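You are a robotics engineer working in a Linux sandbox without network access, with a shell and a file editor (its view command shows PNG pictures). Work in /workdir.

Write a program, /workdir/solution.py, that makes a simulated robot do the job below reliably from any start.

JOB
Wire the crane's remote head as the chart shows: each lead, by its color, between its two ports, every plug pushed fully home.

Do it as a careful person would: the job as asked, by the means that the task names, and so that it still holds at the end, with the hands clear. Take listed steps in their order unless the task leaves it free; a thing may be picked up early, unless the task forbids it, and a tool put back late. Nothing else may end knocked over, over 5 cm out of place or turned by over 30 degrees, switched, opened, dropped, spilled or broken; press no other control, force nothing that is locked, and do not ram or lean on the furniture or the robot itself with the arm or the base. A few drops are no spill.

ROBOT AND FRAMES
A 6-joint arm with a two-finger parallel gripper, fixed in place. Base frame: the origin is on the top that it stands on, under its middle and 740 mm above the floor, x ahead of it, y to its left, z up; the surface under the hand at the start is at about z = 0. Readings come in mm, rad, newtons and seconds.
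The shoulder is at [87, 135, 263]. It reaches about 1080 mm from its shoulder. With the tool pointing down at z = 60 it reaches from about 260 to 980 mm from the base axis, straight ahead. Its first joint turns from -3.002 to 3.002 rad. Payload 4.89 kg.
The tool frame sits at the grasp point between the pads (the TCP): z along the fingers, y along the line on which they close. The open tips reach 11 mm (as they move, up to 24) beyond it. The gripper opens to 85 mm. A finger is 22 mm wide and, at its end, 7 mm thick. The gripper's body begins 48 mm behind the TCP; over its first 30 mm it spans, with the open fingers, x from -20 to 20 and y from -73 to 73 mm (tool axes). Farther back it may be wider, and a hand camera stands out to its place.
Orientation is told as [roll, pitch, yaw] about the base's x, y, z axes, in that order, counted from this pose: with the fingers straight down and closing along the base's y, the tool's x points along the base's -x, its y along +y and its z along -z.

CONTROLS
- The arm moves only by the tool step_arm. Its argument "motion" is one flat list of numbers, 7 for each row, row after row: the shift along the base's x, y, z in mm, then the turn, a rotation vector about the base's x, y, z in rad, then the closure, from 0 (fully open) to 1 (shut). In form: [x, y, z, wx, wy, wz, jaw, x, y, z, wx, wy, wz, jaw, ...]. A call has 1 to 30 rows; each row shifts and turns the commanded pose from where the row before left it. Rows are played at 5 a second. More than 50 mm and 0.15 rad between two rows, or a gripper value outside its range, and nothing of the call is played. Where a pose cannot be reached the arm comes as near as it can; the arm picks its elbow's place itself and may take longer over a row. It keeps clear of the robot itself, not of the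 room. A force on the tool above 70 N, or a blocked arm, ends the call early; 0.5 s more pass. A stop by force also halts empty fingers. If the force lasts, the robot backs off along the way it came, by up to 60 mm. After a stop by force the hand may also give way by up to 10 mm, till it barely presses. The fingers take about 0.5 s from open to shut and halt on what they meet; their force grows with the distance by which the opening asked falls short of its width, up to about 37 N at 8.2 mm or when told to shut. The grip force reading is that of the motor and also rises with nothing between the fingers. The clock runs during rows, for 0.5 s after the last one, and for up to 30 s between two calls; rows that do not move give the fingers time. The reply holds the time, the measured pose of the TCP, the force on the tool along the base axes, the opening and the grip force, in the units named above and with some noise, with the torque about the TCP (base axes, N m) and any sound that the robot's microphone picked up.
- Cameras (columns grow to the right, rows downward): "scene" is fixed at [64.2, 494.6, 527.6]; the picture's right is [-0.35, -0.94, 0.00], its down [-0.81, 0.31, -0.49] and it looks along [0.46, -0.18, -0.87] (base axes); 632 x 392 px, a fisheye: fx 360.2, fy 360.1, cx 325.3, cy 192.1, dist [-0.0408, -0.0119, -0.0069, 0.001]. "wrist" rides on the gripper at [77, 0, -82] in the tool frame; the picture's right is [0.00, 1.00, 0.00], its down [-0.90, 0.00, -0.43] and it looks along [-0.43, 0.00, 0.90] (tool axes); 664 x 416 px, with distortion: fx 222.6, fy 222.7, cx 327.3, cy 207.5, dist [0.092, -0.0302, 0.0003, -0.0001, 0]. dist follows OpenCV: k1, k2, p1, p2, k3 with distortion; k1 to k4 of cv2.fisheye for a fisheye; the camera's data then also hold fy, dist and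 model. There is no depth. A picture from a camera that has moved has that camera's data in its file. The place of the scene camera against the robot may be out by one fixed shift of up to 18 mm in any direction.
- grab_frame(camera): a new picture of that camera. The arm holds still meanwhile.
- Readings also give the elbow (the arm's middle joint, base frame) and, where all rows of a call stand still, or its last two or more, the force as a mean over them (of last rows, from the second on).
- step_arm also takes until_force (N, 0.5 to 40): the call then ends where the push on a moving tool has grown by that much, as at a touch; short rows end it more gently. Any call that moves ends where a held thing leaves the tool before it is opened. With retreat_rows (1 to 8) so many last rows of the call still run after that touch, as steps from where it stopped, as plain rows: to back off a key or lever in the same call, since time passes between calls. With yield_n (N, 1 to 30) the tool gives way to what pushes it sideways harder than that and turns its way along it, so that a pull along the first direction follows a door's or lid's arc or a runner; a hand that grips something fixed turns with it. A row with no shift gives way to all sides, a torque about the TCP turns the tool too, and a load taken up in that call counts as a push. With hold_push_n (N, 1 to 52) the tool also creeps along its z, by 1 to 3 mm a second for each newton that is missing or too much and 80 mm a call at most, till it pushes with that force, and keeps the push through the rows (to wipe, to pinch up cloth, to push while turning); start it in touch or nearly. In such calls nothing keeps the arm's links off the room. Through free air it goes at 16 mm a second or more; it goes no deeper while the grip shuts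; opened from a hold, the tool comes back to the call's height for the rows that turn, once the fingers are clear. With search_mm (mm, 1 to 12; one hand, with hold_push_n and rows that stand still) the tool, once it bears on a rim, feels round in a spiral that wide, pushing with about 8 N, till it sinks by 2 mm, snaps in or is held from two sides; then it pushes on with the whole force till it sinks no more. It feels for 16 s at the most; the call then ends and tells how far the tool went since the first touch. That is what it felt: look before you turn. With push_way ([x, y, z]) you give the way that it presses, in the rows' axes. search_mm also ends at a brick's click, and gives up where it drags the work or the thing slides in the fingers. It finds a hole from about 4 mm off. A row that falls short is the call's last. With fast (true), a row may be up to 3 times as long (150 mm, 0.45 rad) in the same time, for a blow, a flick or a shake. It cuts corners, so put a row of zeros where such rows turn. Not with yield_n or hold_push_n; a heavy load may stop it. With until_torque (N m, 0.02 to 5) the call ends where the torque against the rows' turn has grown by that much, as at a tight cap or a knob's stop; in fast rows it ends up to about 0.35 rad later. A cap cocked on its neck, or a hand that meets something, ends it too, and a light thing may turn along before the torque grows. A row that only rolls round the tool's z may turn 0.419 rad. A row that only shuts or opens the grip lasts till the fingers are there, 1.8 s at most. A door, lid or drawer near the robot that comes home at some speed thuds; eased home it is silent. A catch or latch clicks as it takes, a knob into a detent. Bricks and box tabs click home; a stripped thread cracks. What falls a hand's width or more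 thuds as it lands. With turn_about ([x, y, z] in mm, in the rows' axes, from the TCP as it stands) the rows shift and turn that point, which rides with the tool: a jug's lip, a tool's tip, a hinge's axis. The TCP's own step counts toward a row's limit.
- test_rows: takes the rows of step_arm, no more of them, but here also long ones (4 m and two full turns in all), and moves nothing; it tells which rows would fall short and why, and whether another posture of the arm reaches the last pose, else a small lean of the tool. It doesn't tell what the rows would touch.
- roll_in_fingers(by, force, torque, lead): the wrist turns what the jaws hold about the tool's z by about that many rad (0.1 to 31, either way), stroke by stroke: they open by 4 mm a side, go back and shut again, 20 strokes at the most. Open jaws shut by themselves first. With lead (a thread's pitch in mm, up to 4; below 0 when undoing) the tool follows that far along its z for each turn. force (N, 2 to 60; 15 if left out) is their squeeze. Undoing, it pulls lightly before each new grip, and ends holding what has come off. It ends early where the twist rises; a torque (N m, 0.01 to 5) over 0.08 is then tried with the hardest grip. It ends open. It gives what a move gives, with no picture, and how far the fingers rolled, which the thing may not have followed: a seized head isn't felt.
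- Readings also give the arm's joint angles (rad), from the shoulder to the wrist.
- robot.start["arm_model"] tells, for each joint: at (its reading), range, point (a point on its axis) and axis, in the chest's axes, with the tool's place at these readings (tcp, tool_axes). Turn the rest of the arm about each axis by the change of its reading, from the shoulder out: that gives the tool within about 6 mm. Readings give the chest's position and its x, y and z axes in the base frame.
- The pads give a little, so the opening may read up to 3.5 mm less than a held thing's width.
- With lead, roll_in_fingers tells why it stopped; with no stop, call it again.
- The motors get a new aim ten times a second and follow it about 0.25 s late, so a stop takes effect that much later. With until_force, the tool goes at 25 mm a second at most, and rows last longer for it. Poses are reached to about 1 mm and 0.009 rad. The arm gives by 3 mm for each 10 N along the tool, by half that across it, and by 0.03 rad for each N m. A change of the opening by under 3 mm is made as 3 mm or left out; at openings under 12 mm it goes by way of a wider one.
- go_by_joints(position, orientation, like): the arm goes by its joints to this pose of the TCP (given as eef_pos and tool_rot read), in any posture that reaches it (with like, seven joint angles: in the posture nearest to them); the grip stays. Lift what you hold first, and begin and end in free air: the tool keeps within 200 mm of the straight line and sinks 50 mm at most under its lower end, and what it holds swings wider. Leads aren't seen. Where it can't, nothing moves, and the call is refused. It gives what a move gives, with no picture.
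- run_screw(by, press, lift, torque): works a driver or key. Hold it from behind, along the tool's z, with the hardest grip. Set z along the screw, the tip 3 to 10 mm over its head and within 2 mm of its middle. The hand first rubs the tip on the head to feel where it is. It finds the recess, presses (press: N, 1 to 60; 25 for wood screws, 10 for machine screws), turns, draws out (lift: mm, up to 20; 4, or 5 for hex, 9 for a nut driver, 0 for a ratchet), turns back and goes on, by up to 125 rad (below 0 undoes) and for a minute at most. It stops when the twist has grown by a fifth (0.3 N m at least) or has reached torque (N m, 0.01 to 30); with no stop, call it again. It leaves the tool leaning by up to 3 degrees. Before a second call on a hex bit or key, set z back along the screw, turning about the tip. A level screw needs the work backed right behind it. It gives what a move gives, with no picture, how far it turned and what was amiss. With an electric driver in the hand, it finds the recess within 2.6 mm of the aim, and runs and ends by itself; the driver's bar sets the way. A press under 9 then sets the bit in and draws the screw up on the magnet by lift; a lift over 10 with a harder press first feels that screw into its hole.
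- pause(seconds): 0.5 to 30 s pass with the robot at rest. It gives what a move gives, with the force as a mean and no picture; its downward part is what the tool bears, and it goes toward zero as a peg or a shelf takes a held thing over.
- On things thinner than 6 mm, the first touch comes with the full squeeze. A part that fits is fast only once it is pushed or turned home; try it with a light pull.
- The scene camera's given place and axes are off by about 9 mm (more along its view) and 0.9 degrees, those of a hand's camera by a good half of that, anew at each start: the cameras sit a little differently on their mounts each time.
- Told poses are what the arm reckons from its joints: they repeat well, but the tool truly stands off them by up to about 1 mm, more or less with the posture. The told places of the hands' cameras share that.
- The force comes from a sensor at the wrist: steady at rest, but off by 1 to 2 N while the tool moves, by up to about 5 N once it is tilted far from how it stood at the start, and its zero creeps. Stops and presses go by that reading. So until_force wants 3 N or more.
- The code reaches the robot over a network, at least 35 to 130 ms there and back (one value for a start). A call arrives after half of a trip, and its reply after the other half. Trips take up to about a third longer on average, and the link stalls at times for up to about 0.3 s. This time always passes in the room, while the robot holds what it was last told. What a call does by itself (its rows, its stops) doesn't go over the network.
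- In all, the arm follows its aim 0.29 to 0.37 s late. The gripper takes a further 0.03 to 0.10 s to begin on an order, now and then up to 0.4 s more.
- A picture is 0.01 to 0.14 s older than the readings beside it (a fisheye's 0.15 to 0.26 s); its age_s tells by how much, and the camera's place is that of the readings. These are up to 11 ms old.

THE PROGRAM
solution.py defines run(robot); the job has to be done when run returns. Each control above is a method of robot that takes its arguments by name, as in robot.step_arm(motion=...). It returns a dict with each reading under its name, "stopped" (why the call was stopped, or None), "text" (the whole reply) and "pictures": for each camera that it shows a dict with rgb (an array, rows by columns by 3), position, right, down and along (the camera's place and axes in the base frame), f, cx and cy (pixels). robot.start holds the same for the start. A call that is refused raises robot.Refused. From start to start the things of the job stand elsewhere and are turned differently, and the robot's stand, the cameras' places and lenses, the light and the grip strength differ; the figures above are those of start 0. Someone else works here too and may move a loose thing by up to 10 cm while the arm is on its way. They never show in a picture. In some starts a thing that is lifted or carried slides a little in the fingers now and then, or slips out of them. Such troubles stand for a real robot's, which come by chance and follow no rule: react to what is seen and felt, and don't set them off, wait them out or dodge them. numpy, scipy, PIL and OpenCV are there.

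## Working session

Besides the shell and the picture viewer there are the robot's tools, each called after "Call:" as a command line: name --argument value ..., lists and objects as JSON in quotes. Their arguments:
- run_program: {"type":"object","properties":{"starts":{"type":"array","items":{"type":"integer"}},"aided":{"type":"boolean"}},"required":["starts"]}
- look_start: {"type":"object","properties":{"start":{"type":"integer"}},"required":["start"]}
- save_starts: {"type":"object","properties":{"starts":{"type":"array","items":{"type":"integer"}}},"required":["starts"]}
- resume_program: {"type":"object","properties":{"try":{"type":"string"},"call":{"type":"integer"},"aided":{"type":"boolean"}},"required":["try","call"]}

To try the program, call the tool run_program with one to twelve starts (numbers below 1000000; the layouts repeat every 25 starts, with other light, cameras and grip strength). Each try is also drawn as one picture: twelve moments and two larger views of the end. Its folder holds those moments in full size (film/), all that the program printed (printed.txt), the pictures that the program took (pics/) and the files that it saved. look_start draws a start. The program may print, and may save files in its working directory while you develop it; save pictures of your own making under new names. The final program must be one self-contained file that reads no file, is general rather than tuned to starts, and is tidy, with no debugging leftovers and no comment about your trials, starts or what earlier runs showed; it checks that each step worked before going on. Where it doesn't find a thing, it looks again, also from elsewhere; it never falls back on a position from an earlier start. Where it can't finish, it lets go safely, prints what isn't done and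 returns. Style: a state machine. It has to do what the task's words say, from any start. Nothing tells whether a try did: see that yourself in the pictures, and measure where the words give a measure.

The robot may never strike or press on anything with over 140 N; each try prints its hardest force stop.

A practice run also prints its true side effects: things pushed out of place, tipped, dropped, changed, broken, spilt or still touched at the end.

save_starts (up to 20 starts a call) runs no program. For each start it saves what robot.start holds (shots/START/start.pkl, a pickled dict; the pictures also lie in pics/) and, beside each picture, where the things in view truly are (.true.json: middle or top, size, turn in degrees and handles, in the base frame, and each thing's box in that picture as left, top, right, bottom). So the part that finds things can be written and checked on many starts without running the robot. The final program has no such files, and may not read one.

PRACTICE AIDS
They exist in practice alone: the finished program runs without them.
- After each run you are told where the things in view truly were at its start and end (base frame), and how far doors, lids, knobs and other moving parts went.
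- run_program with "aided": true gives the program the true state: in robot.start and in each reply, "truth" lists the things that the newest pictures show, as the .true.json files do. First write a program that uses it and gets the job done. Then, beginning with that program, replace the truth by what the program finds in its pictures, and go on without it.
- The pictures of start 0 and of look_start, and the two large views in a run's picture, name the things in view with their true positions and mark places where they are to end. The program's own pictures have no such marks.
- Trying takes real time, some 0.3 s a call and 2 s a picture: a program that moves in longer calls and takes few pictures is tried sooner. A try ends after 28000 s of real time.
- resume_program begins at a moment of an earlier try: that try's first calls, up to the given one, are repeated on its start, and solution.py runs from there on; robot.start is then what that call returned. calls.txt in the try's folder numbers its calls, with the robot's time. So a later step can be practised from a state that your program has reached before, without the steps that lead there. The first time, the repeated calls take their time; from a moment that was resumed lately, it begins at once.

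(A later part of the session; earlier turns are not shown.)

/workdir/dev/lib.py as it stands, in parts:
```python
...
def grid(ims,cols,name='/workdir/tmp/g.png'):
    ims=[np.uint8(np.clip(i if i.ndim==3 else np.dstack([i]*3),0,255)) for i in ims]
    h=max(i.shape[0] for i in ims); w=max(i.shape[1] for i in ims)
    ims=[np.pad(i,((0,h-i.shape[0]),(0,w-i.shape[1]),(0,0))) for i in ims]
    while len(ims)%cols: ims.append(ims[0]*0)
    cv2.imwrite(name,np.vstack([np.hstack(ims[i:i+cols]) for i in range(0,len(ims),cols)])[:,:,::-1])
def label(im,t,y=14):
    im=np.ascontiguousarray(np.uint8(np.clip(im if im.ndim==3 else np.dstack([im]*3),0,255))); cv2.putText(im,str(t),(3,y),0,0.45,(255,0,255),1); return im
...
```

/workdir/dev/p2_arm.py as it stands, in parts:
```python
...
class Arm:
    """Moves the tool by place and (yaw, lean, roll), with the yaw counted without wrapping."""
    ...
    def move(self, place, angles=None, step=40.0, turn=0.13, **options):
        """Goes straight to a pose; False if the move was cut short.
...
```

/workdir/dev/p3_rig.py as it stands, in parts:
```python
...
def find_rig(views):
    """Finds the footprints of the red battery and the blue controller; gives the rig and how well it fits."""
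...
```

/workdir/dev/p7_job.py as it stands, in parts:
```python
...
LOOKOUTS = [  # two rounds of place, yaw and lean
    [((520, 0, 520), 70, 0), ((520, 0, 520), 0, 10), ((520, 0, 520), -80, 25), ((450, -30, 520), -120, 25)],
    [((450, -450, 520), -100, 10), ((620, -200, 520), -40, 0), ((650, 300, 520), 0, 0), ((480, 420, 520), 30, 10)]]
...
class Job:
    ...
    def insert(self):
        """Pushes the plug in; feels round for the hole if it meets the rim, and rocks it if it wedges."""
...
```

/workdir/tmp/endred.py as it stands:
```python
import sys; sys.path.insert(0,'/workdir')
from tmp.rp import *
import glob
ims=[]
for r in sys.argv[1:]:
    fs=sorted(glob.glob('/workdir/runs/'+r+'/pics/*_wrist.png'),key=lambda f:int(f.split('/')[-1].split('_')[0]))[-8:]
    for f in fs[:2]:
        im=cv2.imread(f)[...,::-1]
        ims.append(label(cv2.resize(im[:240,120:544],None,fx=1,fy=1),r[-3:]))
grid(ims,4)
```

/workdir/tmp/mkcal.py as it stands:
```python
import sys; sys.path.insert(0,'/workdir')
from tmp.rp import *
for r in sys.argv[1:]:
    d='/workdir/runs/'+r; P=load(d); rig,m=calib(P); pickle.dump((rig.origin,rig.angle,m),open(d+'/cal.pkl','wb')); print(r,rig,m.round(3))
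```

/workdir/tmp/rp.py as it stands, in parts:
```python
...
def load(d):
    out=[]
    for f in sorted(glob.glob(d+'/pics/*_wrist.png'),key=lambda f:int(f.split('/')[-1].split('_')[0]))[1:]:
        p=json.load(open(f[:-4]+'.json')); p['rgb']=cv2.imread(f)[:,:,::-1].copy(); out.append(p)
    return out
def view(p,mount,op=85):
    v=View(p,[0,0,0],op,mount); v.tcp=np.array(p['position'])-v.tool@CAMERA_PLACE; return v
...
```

Call:
run_program --starts '[612,613,614,615,616,617,618,619,620,621,622,624]'

```text
start 612: the program ran to its end; ended at 744 s after 484 calls; force stops 0; side effects: none; picture: runs/084_start612/film.png
truly, at the start (base frame, mm): red lead middle [189.0, -778.0, 3.0]; red plug middle [256.0, -686.0, 7.0], turned -26.0 degrees; red plug middle [209.0, -663.0, 7.0], turned -26.0 degrees; green lead middle [295.0, -681.0, 3.0]; green plug middle [319.0, -554.0, 7.0], turned -4.0 degrees; green plug middle [268.0, -551.0, 7.0], turned -4.0 degrees; blue lead middle [436.0, -482.0, 3.0]; blue plug middle [428.0, -613.0, 7.0], turned 165.0 degrees; blue plug middle [377.0, -599.0, 7.0], turned 165.0 degrees; white lead middle [223.0, -293.0, 3.0]; white plug middle [224.0, -408.0, 7.0], turned 167.0 degrees; white plug middle [173.0, -397.0, 7.0], turned 167.0 degrees; wiring chart middle [-119.0, -570.0, 183.0], turned 90.0 degrees
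truly, at the end (base frame, mm): red lead middle [250.0, -798.0, 22.0]; red plug middle [141.0, -750.0, 40.0], turned 90.0 degrees; red plug middle [141.0, -855.0, 40.0], turned 90.0 degrees; green lead middle [262.0, -609.0, 20.0]; green plug middle [139.0, -535.0, 40.0], turned 90.0 degrees; green plug middle [139.0, -690.0, 40.0], turned 90.0 degrees; blue lead middle [262.0, -552.0, 21.0]; blue plug middle [139.0, -630.0, 40.0], turned 90.0 degrees; blue plug middle [139.0, -475.0, 40.0], turned 90.0 degrees; white lead middle [249.0, -357.0, 22.0]; white plug middle [141.0, -415.0, 40.0], turned 90.0 degrees; white plug middle [141.0, -300.0, 40.0], turned 90.0 degrees
All eight plugs are home.

start 613: the program ran to its end; ended at 695 s after 472 calls; force stops 0; side effects: none; picture: runs/084_start613/film.png
truly, at the start (base frame, mm): red lead middle [330.0, -723.0, 3.0]; red plug middle [362.0, -613.0, 7.0], turned -3.0 degrees; red plug middle [310.0, -610.0, 7.0], turned -3.0 degrees; green lead middle [520.0, -769.0, 3.0]; green plug middle [493.0, -640.0, 7.0], turned 23.0 degrees; green plug middle [445.0, -661.0, 7.0], turned 23.0 degrees; blue lead middle [393.0, -356.0, 4.0]; blue plug middle [362.0, -477.0, 7.0], turned 150.0 degrees; blue plug middle [323.0, -471.0, 7.0], turned 160.0 degrees; white lead middle [434.0, -450.0, 5.0]; white plug middle [468.0, -565.0, 7.0], turned -175.0 degrees; white plug middle [416.0, -557.0, 7.0], turned -173.0 degrees; wiring chart middle [-19.0, -570.0, 183.0], turned 90.0 degrees
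truly, at the end (base frame, mm): red lead middle [350.0, -803.0, 22.0]; red plug middle [241.0, -750.0, 40.0], turned 90.0 degrees; red plug middle [241.0, -855.0, 40.0], turned 90.0 degrees; green lead middle [362.0, -614.0, 21.0]; green plug middle [239.0, -535.0, 40.0], turned 90.0 degrees; green plug middle [239.0, -690.0, 40.0], turned 90.0 degrees; blue lead middle [362.0, -552.0, 20.0]; blue plug middle [239.0, -630.0, 40.0], turned 90.0 degrees; blue plug middle [239.0, -475.0, 40.0], turned 90.0 degrees; white lead middle [348.0, -359.0, 20.0]; white plug middle [241.0, -415.0, 40.0], turned 90.0 degrees; white plug middle [241.0, -300.0, 40.0], turned 90.0 degrees
All eight plugs are home.

start 614: the program ran to its end; ended at 715 s after 480 calls; force stops 0; side effects: none; picture: runs/084_start614/film.png
truly, at the start (base frame, mm): red lead middle [393.0, -731.0, 3.0]; red plug middle [358.0, -622.0, 7.0], turned 31.0 degrees; red plug middle [313.0, -648.0, 7.0], turned 30.0 degrees; green lead middle [394.0, -804.0, 5.0]; green plug middle [481.0, -706.0, 7.0], turned -29.0 degrees; green plug middle [437.0, -679.0, 7.0], turned -32.0 degrees; blue lead middle [426.0, -487.0, 3.0]; blue plug middle [453.0, -616.0, 7.0], turned -180.0 degrees; blue plug middle [401.0, -616.0, 7.0], turned -180.0 degrees; white lead middle [347.0, -322.0, 3.0]; white plug middle [327.0, -435.0, 7.0], turned 157.0 degrees; white plug middle [279.0, -415.0, 7.0], turned 157.0 degrees; wiring chart middle [-19.0, -570.0, 183.0], turned 90.0 degrees
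truly, at the end (base frame, mm): red lead middle [350.0, -803.0, 22.0]; red plug middle [241.0, -750.0, 40.0], turned 90.0 degrees; red plug middle [241.0, -855.0, 40.0], turned 90.0 degrees; green lead middle [362.0, -614.0, 21.0]; green plug middle [239.0, -535.0, 40.0], turned 90.0 degrees; green plug middle [239.0, -690.0, 40.0], turned 90.0 degrees; blue lead middle [362.0, -552.0, 20.0]; blue plug middle [239.0, -630.0, 40.0], turned 90.0 degrees; blue plug middle [239.0, -475.0, 40.0], turned 90.0 degrees; white lead middle [349.0, -357.0, 22.0]; white plug middle [241.0, -415.0, 40.0], turned 90.0 degrees; white plug middle [241.0, -300.0, 40.0], turned 90.0 degrees
All eight plugs are home.

start 615: the program ran to its end; ended at 1218 s after 681 calls; force stops 0; side effects: none; picture: runs/084_start615/film.png
truly, at the start (base frame, mm): red lead middle [303.0, -865.0, 3.0]; red plug middle [379.0, -778.0, 6.0], turned -28.0 degrees; red plug middle [333.0, -754.0, 6.0], turned -28.0 degrees; green lead middle [433.0, -835.0, 3.0]; green plug middle [456.0, -706.0, 7.0], turned 1.0 degrees; green plug middle [404.0, -707.0, 7.0], turned 1.0 degrees; blue lead middle [283.0, -381.0, 4.0]; blue plug middle [353.0, -484.0, 7.0], turned -146.0 degrees; blue plug middle [310.0, -513.0, 7.0], turned -146.0 degrees; white lead middle [305.0, -495.0, 3.0]; white plug middle [336.0, -606.0, 6.0], turned -178.0 degrees; white plug middle [284.0, -608.0, 6.0], turned -178.0 degrees
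truly, at the end (base frame, mm): red lead middle [350.0, -804.0, 22.0]; green lead middle [362.0, -613.0, 20.0]; green plug middle [239.0, -535.0, 40.0], turned 90.0 degrees; green plug middle [239.0, -690.0, 40.0], turned 90.0 degrees; blue lead middle [358.0, -569.0, 19.0]; blue plug middle [240.0, -630.0, 40.0], turned 90.0 degrees; blue plug middle [239.0, -475.0, 40.0], turned 90.0 degrees; white lead middle [292.0, -333.0, 21.0]; white plug middle [242.0, -300.0, 40.0], turned 90.0 degrees; white plug middle [241.0, -415.0, 40.0], turned 90.0 degrees
All eight plugs are home.

start 616: the program ran to its end; ended at 651 s after 463 calls; force stops 0; side effects: none; picture: runs/084_start616/film.png
truly, at the start (base frame, mm): red lead middle [281.0, -851.0, 3.0]; red plug middle [298.0, -737.0, 7.0], turned 4.0 degrees; red plug middle [246.0, -741.0, 7.0], turned 4.0 degrees; green lead middle [295.0, -686.0, 3.0]; green plug middle [293.0, -590.0, 7.0], turned -24.0 degrees; green plug middle [245.0, -569.0, 7.0], turned -24.0 degrees; blue lead middle [422.0, -366.0, 3.0]; blue plug middle [411.0, -497.0, 7.0], turned 164.0 degrees; blue plug middle [361.0, -483.0, 7.0], turned 164.0 degrees; white lead middle [284.0, -395.0, 3.0]; white plug middle [310.0, -507.0, 7.0], turned 180.0 degrees; white plug middle [258.0, -506.0, 7.0], turned 180.0 degrees
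truly, at the end (base frame, mm): red lead middle [300.0, -801.0, 22.0]; red plug middle [191.0, -750.0, 40.0], turned 90.0 degrees; red plug middle [191.0, -855.0, 40.0], turned 90.0 degrees; green lead middle [303.0, -585.0, 20.0]; green plug middle [189.0, -535.0, 40.0], turned 90.0 degrees; green plug middle [189.0, -690.0, 40.0], turned 90.0 degrees; blue lead middle [312.0, -551.0, 21.0]; blue plug middle [189.0, -630.0, 40.0], turned 90.0 degrees; blue plug middle [189.0, -475.0, 40.0], turned 90.0 degrees; white lead middle [299.0, -357.0, 22.0]; white plug middle [191.0, -415.0, 40.0], turned 90.0 degrees; white plug middle [192.0, -300.0, 40.0], turned 90.0 degrees
All eight plugs are home.

start 617: the program ran to its end; ended at 898 s after 543 calls; force stops 0; side effects: none; picture: runs/084_start617/film.png
truly, at the start (base frame, mm): red lead middle [288.0, -849.0, 3.0]; red plug middle [344.0, -749.0, 7.0], turned -18.0 degrees; red plug middle [295.0, -734.0, 7.0], turned -18.0 degrees; green lead middle [430.0, -826.0, 3.0]; green plug middle [464.0, -699.0, 7.0], turned -4.0 degrees; green plug middle [412.0, -696.0, 7.0], turned -4.0 degrees; blue lead middle [414.0, -367.0, 3.0]; blue plug middle [495.0, -471.0, 7.0], turned -154.0 degrees; blue plug middle [448.0, -494.0, 7.0], turned -154.0 degrees; white lead middle [401.0, -463.0, 4.0]; white plug middle [413.0, -577.0, 7.0], turned 172.0 degrees; white plug middle [361.0, -570.0, 7.0], turned 172.0 degrees; wiring chart middle [-19.0, -570.0, 183.0], turned 90.0 degrees
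truly, at the end (base frame, mm): red lead middle [350.0, -801.0, 22.0]; red plug middle [241.0, -750.0, 40.0], turned 90.0 degrees; red plug middle [241.0, -855.0, 40.0], turned 90.0 degrees; green lead middle [362.0, -614.0, 20.0]; green plug middle [239.0, -535.0, 40.0], turned 90.0 degrees; green plug middle [239.0, -690.0, 40.0], turned 90.0 degrees; blue lead middle [359.0, -547.0, 24.0]; blue plug middle [239.0, -630.0, 40.0], turned -90.0 degrees; blue plug middle [239.0, -475.0, 40.0], turned 90.0 degrees; white lead middle [349.0, -357.0, 22.0]; white plug middle [241.0, -415.0, 40.0], turned 90.0 degrees; white plug middle [242.0, -300.0, 40.0], turned 91.0 degrees
All eight plugs are home.

start 618: the program ran to its end; ended at 729 s after 500 calls; force stops 0; side effects: none; picture: runs/084_start618/film.png
truly, at the start (base frame, mm): red lead middle [787.0, -411.0, 3.0]; red plug middle [708.0, -327.0, 7.0], turned 56.0 degrees; red plug middle [679.0, -370.0, 7.0], turned 56.0 degrees; green lead middle [846.0, -283.0, 3.0]; green plug middle [784.0, -167.0, 7.0], turned 39.0 degrees; green plug middle [744.0, -200.0, 7.0], turned 39.0 degrees; blue lead middle [668.0, 53.0, 3.0]; blue plug middle [722.0, -67.0, 7.0], turned -167.0 degrees; blue plug middle [672.0, -79.0, 7.0], turned -167.0 degrees; white lead middle [508.0, -57.0, 3.0]; white plug middle [616.0, -96.0, 7.0], turned -123.0 degrees; white plug middle [588.0, -140.0, 7.0], turned -123.0 degrees; wiring chart middle [312.0, -414.0, 183.0], turned 135.0 degrees
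truly, at the end (base frame, mm): red lead middle [745.0, -321.0, 21.0]; green lead middle [620.0, -179.0, 20.0]; green plug middle [477.0, -209.0, 40.0], turned 135.0 degrees; green plug middle [587.0, -319.0, 40.0], turned 135.0 degrees; blue lead middle [576.0, -134.0, 20.0]; blue plug middle [544.0, -276.0, 40.0], turned 135.0 degrees; blue plug middle [435.0, -166.0, 40.0], turned 135.0 degrees; white lead middle [429.0, -6.0, 22.0]; white plug middle [394.0, -123.0, 40.0], turned 135.0 degrees; white plug middle [312.0, -41.0, 40.0], turned 135.0 degrees
All eight plugs are home.

start 619: the program ran to its end; ended at 868 s after 564 calls; force stops 0; side effects: none; picture: runs/084_start619/film.png
truly, at the start (base frame, mm): red lead middle [291.0, -826.0, 3.0]; red plug middle [342.0, -723.0, 6.0], turned -14.0 degrees; red plug middle [291.0, -710.0, 6.0], turned -14.0 degrees; green lead middle [464.0, -822.0, 3.0]; green plug middle [479.0, -691.0, 7.0], turned 5.0 degrees; green plug middle [427.0, -696.0, 7.0], turned 5.0 degrees; blue lead middle [325.0, -346.0, 3.0]; blue plug middle [403.0, -444.0, 7.0], turned -143.0 degrees; blue plug middle [362.0, -476.0, 7.0], turned -143.0 degrees; white lead middle [372.0, -498.0, 7.0]; white plug middle [339.0, -599.0, 6.0], turned 147.0 degrees; white plug middle [296.0, -571.0, 6.0], turned 147.0 degrees
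truly, at the end (base frame, mm): red lead middle [350.0, -803.0, 22.0]; red plug middle [241.0, -750.0, 40.0], turned 90.0 degrees; red plug middle [241.0, -855.0, 40.0], turned 90.0 degrees; green lead middle [362.0, -614.0, 20.0]; green plug middle [239.0, -535.0, 40.0], turned 90.0 degrees; green plug middle [239.0, -690.0, 40.0], turned 90.0 degrees; blue lead middle [361.0, -538.0, 24.0]; blue plug middle [239.0, -475.0, 40.0], turned -90.0 degrees; blue plug middle [240.0, -630.0, 40.0], turned -90.0 degrees; white lead middle [343.0, -359.0, 20.0]; white plug middle [242.0, -415.0, 40.0], turned 90.0 degrees; white plug middle [242.0, -300.0, 40.0], turned 90.0 degrees
All eight plugs are home.

start 620: the program ran to its end; ended at 1174 s after 741 calls; force stops 0; side effects: none; picture: runs/084_start620/film.png
truly, at the start (base frame, mm): red lead middle [682.0, 269.0, 5.0]; red plug middle [587.0, 322.0, 7.0], turned 65.0 degrees; red plug middle [565.0, 275.0, 7.0], turned 65.0 degrees; green lead middle [816.0, 358.0, 3.0]; green plug middle [704.0, 427.0, 7.0], turned 70.0 degrees; green plug middle [686.0, 379.0, 7.0], turned 70.0 degrees; blue lead middle [330.0, 379.0, 4.0]; blue plug middle [444.0, 436.0, 7.0], turned -83.0 degrees; blue plug middle [465.0, 387.0, 7.0], turned -79.0 degrees; white lead middle [372.0, 352.0, 3.0]; white plug middle [486.0, 333.0, 7.0], turned -113.0 degrees; white plug middle [465.0, 285.0, 7.0], turned -113.0 degrees
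truly, at the end (base frame, mm): red lead middle [741.0, 348.0, 23.0]; red plug middle [700.0, 241.0, 40.0], turned -180.0 degrees; red plug middle [805.0, 241.0, 40.0], turned -180.0 degrees; green lead middle [542.0, 287.0, 16.0]; green plug middle [640.0, 239.0, 40.0], turned -180.0 degrees; green plug middle [485.0, 239.0, 40.0], turned -180.0 degrees; blue lead middle [501.0, 362.0, 26.0]; blue plug middle [425.0, 239.0, 40.0], turned 0.0 degrees; blue plug middle [580.0, 239.0, 40.0], turned 0.0 degrees; white lead middle [308.0, 349.0, 22.0]; white plug middle [365.0, 241.0, 40.0], turned -180.0 degrees; white plug middle [250.0, 241.0, 40.0], turned 180.0 degrees
All eight plugs are home.

start 621: the program ran to its end; ended at 837 s after 525 calls; force stops 0; side effects: none; picture: runs/084_start621/film.png
truly, at the start (base frame, mm): red lead middle [766.0, 287.0, 3.0]; red plug middle [664.0, 335.0, 7.0], turned 75.0 degrees; red plug middle [650.0, 285.0, 7.0], turned 75.0 degrees; green lead middle [691.0, 365.0, 3.0]; green plug middle [586.0, 436.0, 7.0], turned 59.0 degrees; green plug middle [559.0, 391.0, 7.0], turned 59.0 degrees; blue lead middle [291.0, 346.0, 4.0]; blue plug middle [374.0, 446.0, 7.0], turned -55.0 degrees; blue plug middle [409.0, 407.0, 7.0], turned -50.0 degrees; white lead middle [264.0, 309.0, 6.0]; white plug middle [378.0, 339.0, 7.0], turned -84.0 degrees; white plug middle [373.0, 286.0, 7.0], turned -86.0 degrees
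truly, at the end (base frame, mm): red lead middle [748.0, 349.0, 23.0]; red plug middle [700.0, 242.0, 40.0], turned -180.0 degrees; red plug middle [805.0, 242.0, 40.0], turned 81.0 degrees; green lead middle [557.0, 362.0, 19.0]; green plug middle [485.0, 240.0, 40.0], turned -180.0 degrees; green plug middle [640.0, 240.0, 40.0], turned -180.0 degrees; blue lead middle [499.0, 362.0, 20.0]; blue plug middle [580.0, 240.0, 40.0], turned -180.0 degrees; blue plug middle [425.0, 240.0, 40.0], turned -180.0 degrees; white lead middle [309.0, 348.0, 20.0]; white plug middle [365.0, 242.0, 40.0], turned -180.0 degrees; white plug middle [250.0, 242.0, 40.0], turned -180.0 degrees
All eight plugs are home.

start 622: the program ran to its end; ended at 944 s after 524 calls; force stops 0; side effects: none; picture: runs/084_start622/film.png
truly, at the start (base frame, mm): red lead middle [364.0, -764.0, 3.0]; red plug middle [344.0, -647.0, 7.0], turned 36.0 degrees; red plug middle [302.0, -678.0, 7.0], turned 36.0 degrees; green lead middle [421.0, -855.0, 3.0]; green plug middle [467.0, -732.0, 7.0], turned -9.0 degrees; green plug middle [415.0, -723.0, 7.0], turned -9.0 degrees; blue lead middle [401.0, -347.0, 4.0]; blue plug middle [404.0, -478.0, 7.0], turned 170.0 degrees; blue plug middle [353.0, -469.0, 7.0], turned 168.0 degrees; white lead middle [367.0, -459.0, 3.0]; white plug middle [384.0, -572.0, 7.0], turned 175.0 degrees; white plug middle [332.0, -568.0, 7.0], turned 175.0 degrees; wiring chart middle [-18.0, -586.0, 183.0], turned 89.0 degrees
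truly, at the end (base frame, mm): red lead middle [347.0, -820.0, 22.0]; red plug middle [241.0, -750.0, 40.0], turned 90.0 degrees; red plug middle [241.0, -855.0, 40.0], turned 90.0 degrees; green lead middle [361.0, -611.0, 18.0]; green plug middle [239.0, -535.0, 40.0], turned 90.0 degrees; green plug middle [240.0, -690.0, 40.0], turned 90.0 degrees; blue lead middle [362.0, -551.0, 23.0]; blue plug middle [240.0, -475.0, 40.0], turned -90.0 degrees; blue plug middle [239.0, -630.0, 40.0], turned -90.0 degrees; white lead middle [349.0, -358.0, 22.0]; white plug middle [241.0, -415.0, 40.0], turned 90.0 degrees; white plug middle [241.0, -300.0, 40.0], turned 90.0 degrees
All eight plugs are home.

start 624: the program ran to its end; ended at 769 s after 513 calls; force stops 0; side effects: none; picture: runs/084_start624/film.png
truly, at the start (base frame, mm): red lead middle [819.0, -398.0, 3.0]; red plug middle [733.0, -321.0, 7.0], turned 61.0 degrees; red plug middle [708.0, -367.0, 7.0], turned 61.0 degrees; green lead middle [836.0, -256.0, 3.0]; green plug middle [775.0, -140.0, 7.0], turned 39.0 degrees; green plug middle [734.0, -172.0, 7.0], turned 39.0 degrees; blue lead middle [533.0, 15.0, 3.0]; blue plug middle [637.0, -66.0, 7.0], turned -139.0 degrees; blue plug middle [598.0, -99.0, 7.0], turned -139.0 degrees; white lead middle [495.0, -65.0, 3.0]; white plug middle [573.0, -149.0, 7.0], turned -151.0 degrees; white plug middle [528.0, -175.0, 7.0], turned -151.0 degrees
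truly, at the end (base frame, mm): red lead middle [744.0, -320.0, 22.0]; red plug middle [630.0, -360.0, 40.0], turned 135.0 degrees; red plug middle [704.0, -434.0, 40.0], turned 135.0 degrees; green lead middle [620.0, -178.0, 20.0]; green plug middle [477.0, -209.0, 40.0], turned 135.0 degrees; green plug middle [587.0, -319.0, 40.0], turned 135.0 degrees; blue lead middle [575.0, -134.0, 19.0]; blue plug middle [544.0, -276.0, 40.0], turned 135.0 degrees; blue plug middle [434.0, -166.0, 40.0], turned 135.0 degrees; white lead middle [428.0, -5.0, 21.0]; white plug middle [394.0, -123.0, 39.0], turned 135.0 degrees; white plug middle [312.0, -41.0, 40.0], turned 135.0 degrees
All eight plugs are home.
```

```bash
cd /workdir && python tmp/endred.py 084_start615 084_start618 084_start621 084_start620; cp tmp/g.png tmp/g1.png; python tmp/mkcal.py 084_start615 084_start620 >/dev/null; python tmp/seq.py 084_start615; python tmp/seq.py 084_start620
```

```text
S16[35].. c19(126,141). P21(113,35) c22(71,98) g23(72,98) P24(95,78)
S25[79].. c28(44,166).. g31(107,149)
S32[120].. P35(52,6) c36(-53,49). g38(45,83) P39(-10,77)
S40[160].. c43(-254,114)... g47(-218,119)
S48[189].. c51(-151,133).. P54(-5,24) c55(-84,60) g56(-89,55)
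S57[224]........ P66(-383,23) c67(-449,61). g69(-403,102) P70(-205,79)
S71[282]..... c77(-226,299)...
S81[319]... c85(-404,265)... P89(-320,78)
S90[359]... c94(69,243).... P99(-70,78)
S100[402]... c104(42,237)...
S108[443].. P111(-146,32) c112(-244,60). g114(-142,86) P115(-85,78)
S116[484]........ c125(-198,387)... g129(-0,310) P130(-130,77)
S131[538].... c136(-214,331)... P140(-144,78)........
Traceback (most recent call last):
  File "/workdir/tmp/mkcal.py", line 4, in <module>
    d='/workdir/runs/'+r; P=load(d); rig,m=calib(P); pickle.dump((rig.origin,rig.angle,m),open(d+'/cal.pkl','wb')); print(r,rig,m.round(3))
                                           ~~~~~^^^
  File "/workdir/tmp/rp.py", line 14, in calib
    for m in ms: rig,seen=fit_rig(vs,rig,mount,m)
                          ~~~~~~~^^^^^^^^^^^^^^^^
  File "/workdir/dev/p4_ports.py", line 85, in fit_rig
    sightings = [(view, sight_ports(view, rig, margin)) for view in views]
                        ~~~~~~~~~~~^^^^^^^^^^^^^^^^^^^
  File "/workdir/dev/p4_ports.py", line 62, in sight_ports
    sight = rig.local(view.place) - [port.u, 0, PORT_HEIGHT]
            ^^^^^^^^^
AttributeError: 'NoneType' object has no attribute 'local'
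Traceback (most recent call last):
  File "/workdir/tmp/seq.py", line 4, in <module>
    d='/workdir/runs/'+sys.argv[1]; P=load(d); o,a,m=pickle.load(open(d+'/cal.pkl','rb')); rig=Rig(o,a)
                                                                 ~~~~^^^^^^^^^^^^^^^^^^^
FileNotFoundError: [Errno 2] No such file or directory: '/workdir/runs/084_start620/cal.pkl'
```

View /workdir/tmp/g1.png

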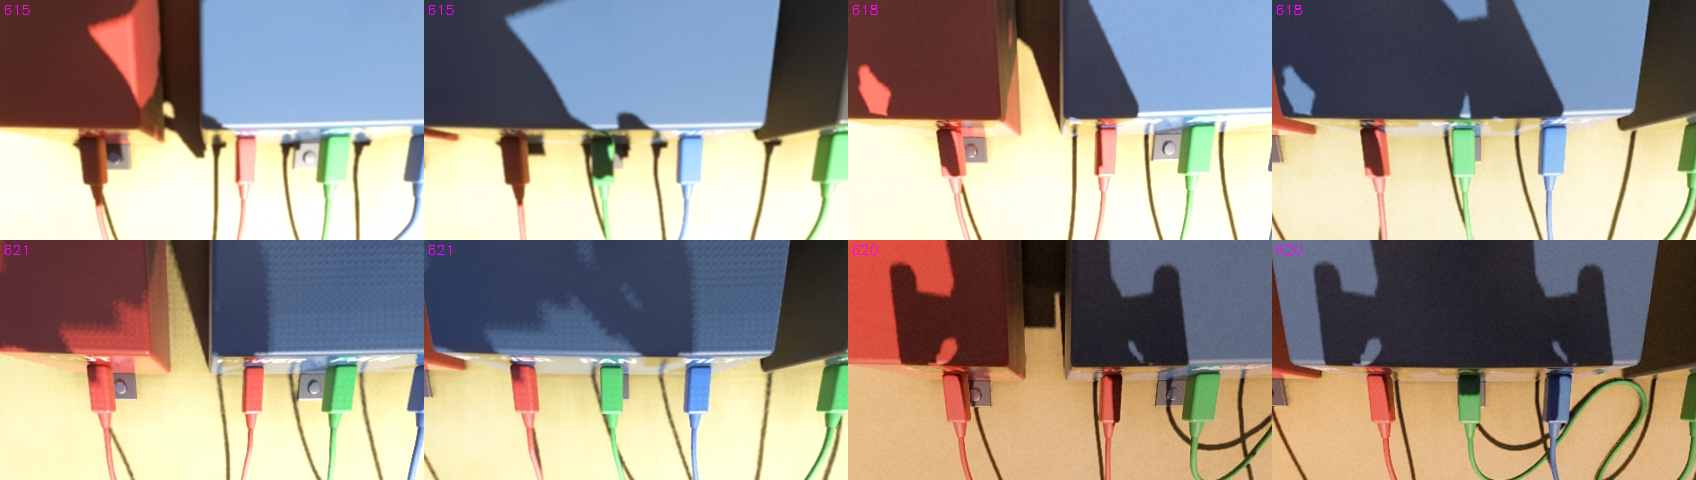

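```bash
cd /workdir && cat > tmp/a620.py <<'E'
import sys; sys.path.insert(0,'/workdir')
from tmp.rp import *
d='/workdir/runs/084_start620'; P=load(d); m=np.zeros(6); V=[view(p,m) for p in P[:26]]
for i,v in enumerate(V): print(i,v.tcp.round(),end='; ')
print()
for a,b in ((0,4),(4,6),(0,8),(6,8),(8,10),(10,12)):
    print(a,b,find_rig(V[a:b]))
grid([label(cv2.resize(v.rgb,None,fx=.7,fy=.7),i) for i,v in enumerate(V[:12])],4)
E
python tmp/a620.py
```

```text
0 [520.  -2. 521.]; 1 [520.  -1. 520.]; 2 [520.  -2. 520.]; 3 [450. -32. 520.]; 4 [ 461. -132.  520.]; 5 [ 528. -158.  522.]; 6 [650. 299. 520.]; 7 [480. 418. 519.]; 8 [480. 442. 480.]; 9 [655. 418. 460.]; 10 [710. 362. 140.]; 11 [531. 362. 140.]; 12 [350. 362. 140.]; 13 [372. 297. 112.]; 14 [412. 297. 112.]; 15 [443. 357. 121.]; 16 [532. 273. 126.]; 17 [587. 337. 122.]; 18 [652. 297. 111.]; 19 [663. 297. 111.]; 20 [710. 411. 161.]; 21 [530. 432. 162.]; 22 [350. 412. 161.]; 23 [383. 450.  70.]; 24 [527. 460.  70.]; 25 [552. 338.  70.]; 
0 4 (Rig(origin=array([645., 209.,   0.]), angle=np.float64(0.0)), np.float32(0.026606008))
4 6 (None, 0.0)
0 8 (Rig(origin=array([645., 224.,   0.]), angle=np.float64(0.0)), np.float32(0.9447204))
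6 8 (Rig(origin=array([640., 224.,   0.]), angle=np.float64(0.0)), np.float32(0.9745226))
8 10 (Rig(origin=array([640., 224.,   0.]), angle=np.float64(0.0)), np.float32(1.1702132))
10 12 (Rig(origin=array([594.70585361, 279.82350616,   0.        ]), angle=np.float64(0.2792526803190927)), np.float32(0.038357522))
```

View /workdir/tmp/g.png

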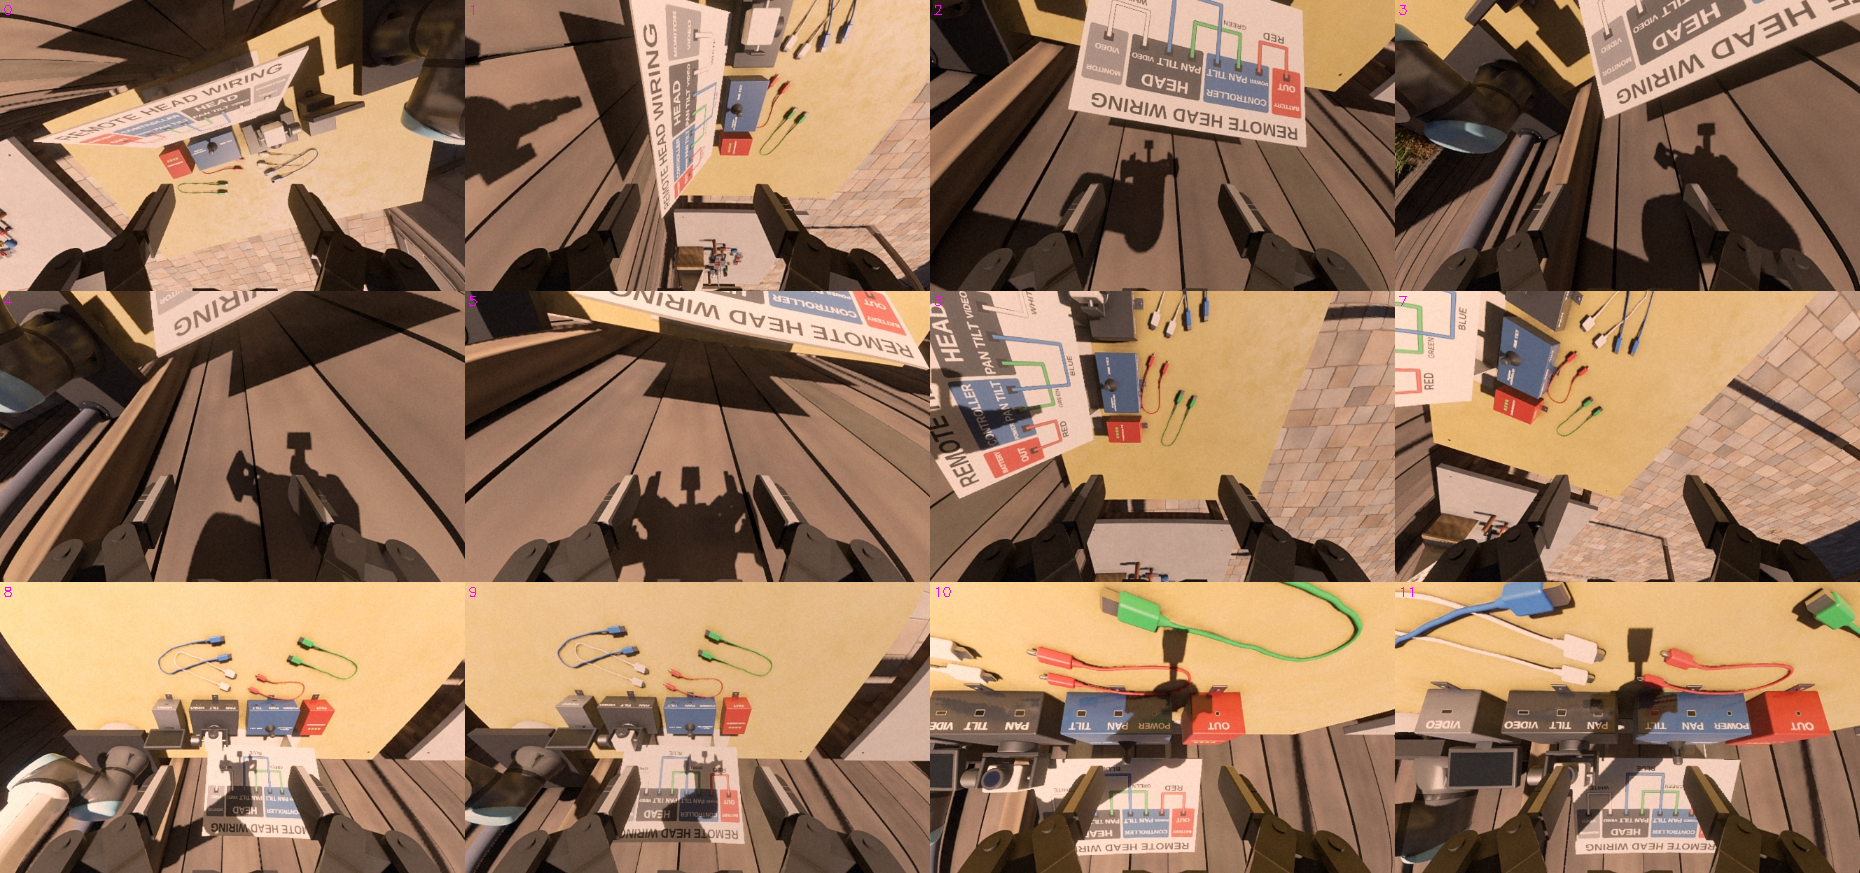

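```bash
cd /workdir && head -20 runs/084_start620/calls.txt; cat > solution.py <<'E'
import sys; sys.path.insert(0,"/workdir")
from dev.lib import *
def run(robot):
    arm=Arm(robot)
    for place,yaw,lean in LOOKOUTS[1][:2]:
        ok=arm.move(place,np.radians([yaw,lean]))
        print(ok,arm.reading['stopped']); print(arm.reading['text'])
E
```

```text
1 2.5 s step_arm
2 6.2 s step_arm
3 6.2 s grab_frame
4 9.3 s step_arm
5 9.4 s grab_frame
6 12.9 s step_arm
7 12.9 s grab_frame
8 15.1 s step_arm
9 15.1 s grab_frame
10 18.1 s step_arm
11 18.2 s grab_frame
12 20.2 s step_arm
13 20.3 s grab_frame
14 23.8 s step_arm
15 23.9 s grab_frame
16 26.0 s step_arm
17 26.0 s grab_frame
18 31.3 s step_arm
19 31.3 s grab_frame
20 33.2 s step_arm
```

Call:
resume_program --try "084_start620" --call 9

```text
start 620: the program ran to its end; ended at 20 s after 2 calls; force stops 0; side effects: none; picture: runs/085_start620/film.png
truly, at the start (base frame, mm): red lead middle [682.0, 269.0, 5.0]; red plug middle [587.0, 322.0, 7.0], turned 65.0 degrees; red plug middle [565.0, 275.0, 7.0], turned 65.0 degrees; green lead middle [816.0, 358.0, 3.0]; green plug middle [704.0, 427.0, 7.0], turned 70.0 degrees; green plug middle [686.0, 379.0, 7.0], turned 70.0 degrees; blue lead middle [330.0, 379.0, 4.0]; blue plug middle [444.0, 436.0, 7.0], turned -83.0 degrees; blue plug middle [465.0, 387.0, 7.0], turned -79.0 degrees; white lead middle [372.0, 352.0, 3.0]; white plug middle [486.0, 333.0, 7.0], turned -113.0 degrees; white plug middle [465.0, 285.0, 7.0], turned -113.0 degrees
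truly, at the end (base frame, mm): red lead middle [682.0, 269.0, 5.0]; red plug middle [587.0, 322.0, 7.0], turned 65.0 degrees; red plug middle [565.0, 275.0, 7.0], turned 65.0 degrees; green lead middle [816.0, 358.0, 3.0]; green plug middle [704.0, 427.0, 7.0], turned 70.0 degrees; green plug middle [686.0, 379.0, 7.0], turned 70.0 degrees; blue lead middle [330.0, 379.0, 4.0]; blue plug middle [444.0, 436.0, 7.0], turned -83.0 degrees; blue plug middle [465.0, 387.0, 7.0], turned -79.0 degrees; white lead middle [372.0, 352.0, 3.0]; white plug middle [486.0, 333.0, 7.0], turned -113.0 degrees; white plug middle [465.0, 285.0, 7.0], turned -113.0 degrees; wiring chart middle [605.0, -14.0, 183.0], turned 178.0 degrees
False stopped in row 5: the arm was blocked (forearm on something outside); the commanded pose is now the measured one
time: 17.7
eef_pos: [462.4, -132.8, 520.3]
tool_rot: [-0.009, -0.362, -1.974]
contact_force: [-0.3, 0.8, 0.5]
moment: [-0.13, -0.05, 0.01]
grip_width: 85.1
grip_force: 0.1
joint angles: [-0.433, -0.157, 0.0, 1.564, 1.408, 1.932, 1.543]
elbow: [3.0, 33.9, 683.1]
joints allow a turn about the tool's z of: [1.396, -4.538]
the forearm leant on something, up to 157 N
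chest position: [0.0, -0.0, 263.0]
chest axes: [[1.0, -0.0001, 0.0], [0.0001, 1.0, 0.0], [0.0, 0.0, 1.0]]
hardest press of base, trunk or arm so far: 149 N
stops so far: 1
stopped in row 5: the arm was blocked (forearm on something outside); the commanded pose is now the measured one
False stopped in row 7: the arm was blocked (forearm on something outside); the commanded pose is now the measured one
time: 20.5
eef_pos: [524.5, -146.2, 520.7]
tool_rot: [-0.01, -0.218, -1.466]
contact_force: [0.1, 0.3, -0.4]
moment: [-0.06, 0.01, -0.01]
grip_width: 85.1
grip_force: 0.1
joint angles: [-0.489, -0.084, 0.0, 1.503, 1.534, 1.758, 0.967]
elbow: [32.2, 22.9, 687.0]
joints allow a turn about the tool's z of: [2.094, -4.014]
the forearm leant on something, up to 30 N
chest position: [0.0, -0.0, 263.0]
chest axes: [[1.0, 0.0, 0.0], [0.0, 1.0, 0.0], [0.0, 0.0, 1.0]]
hardest press of base, trunk or arm so far: 149 N
stops so far: 2
stopped in row 7: the arm was blocked (forearm on something outside); the commanded pose is now the measured one
```

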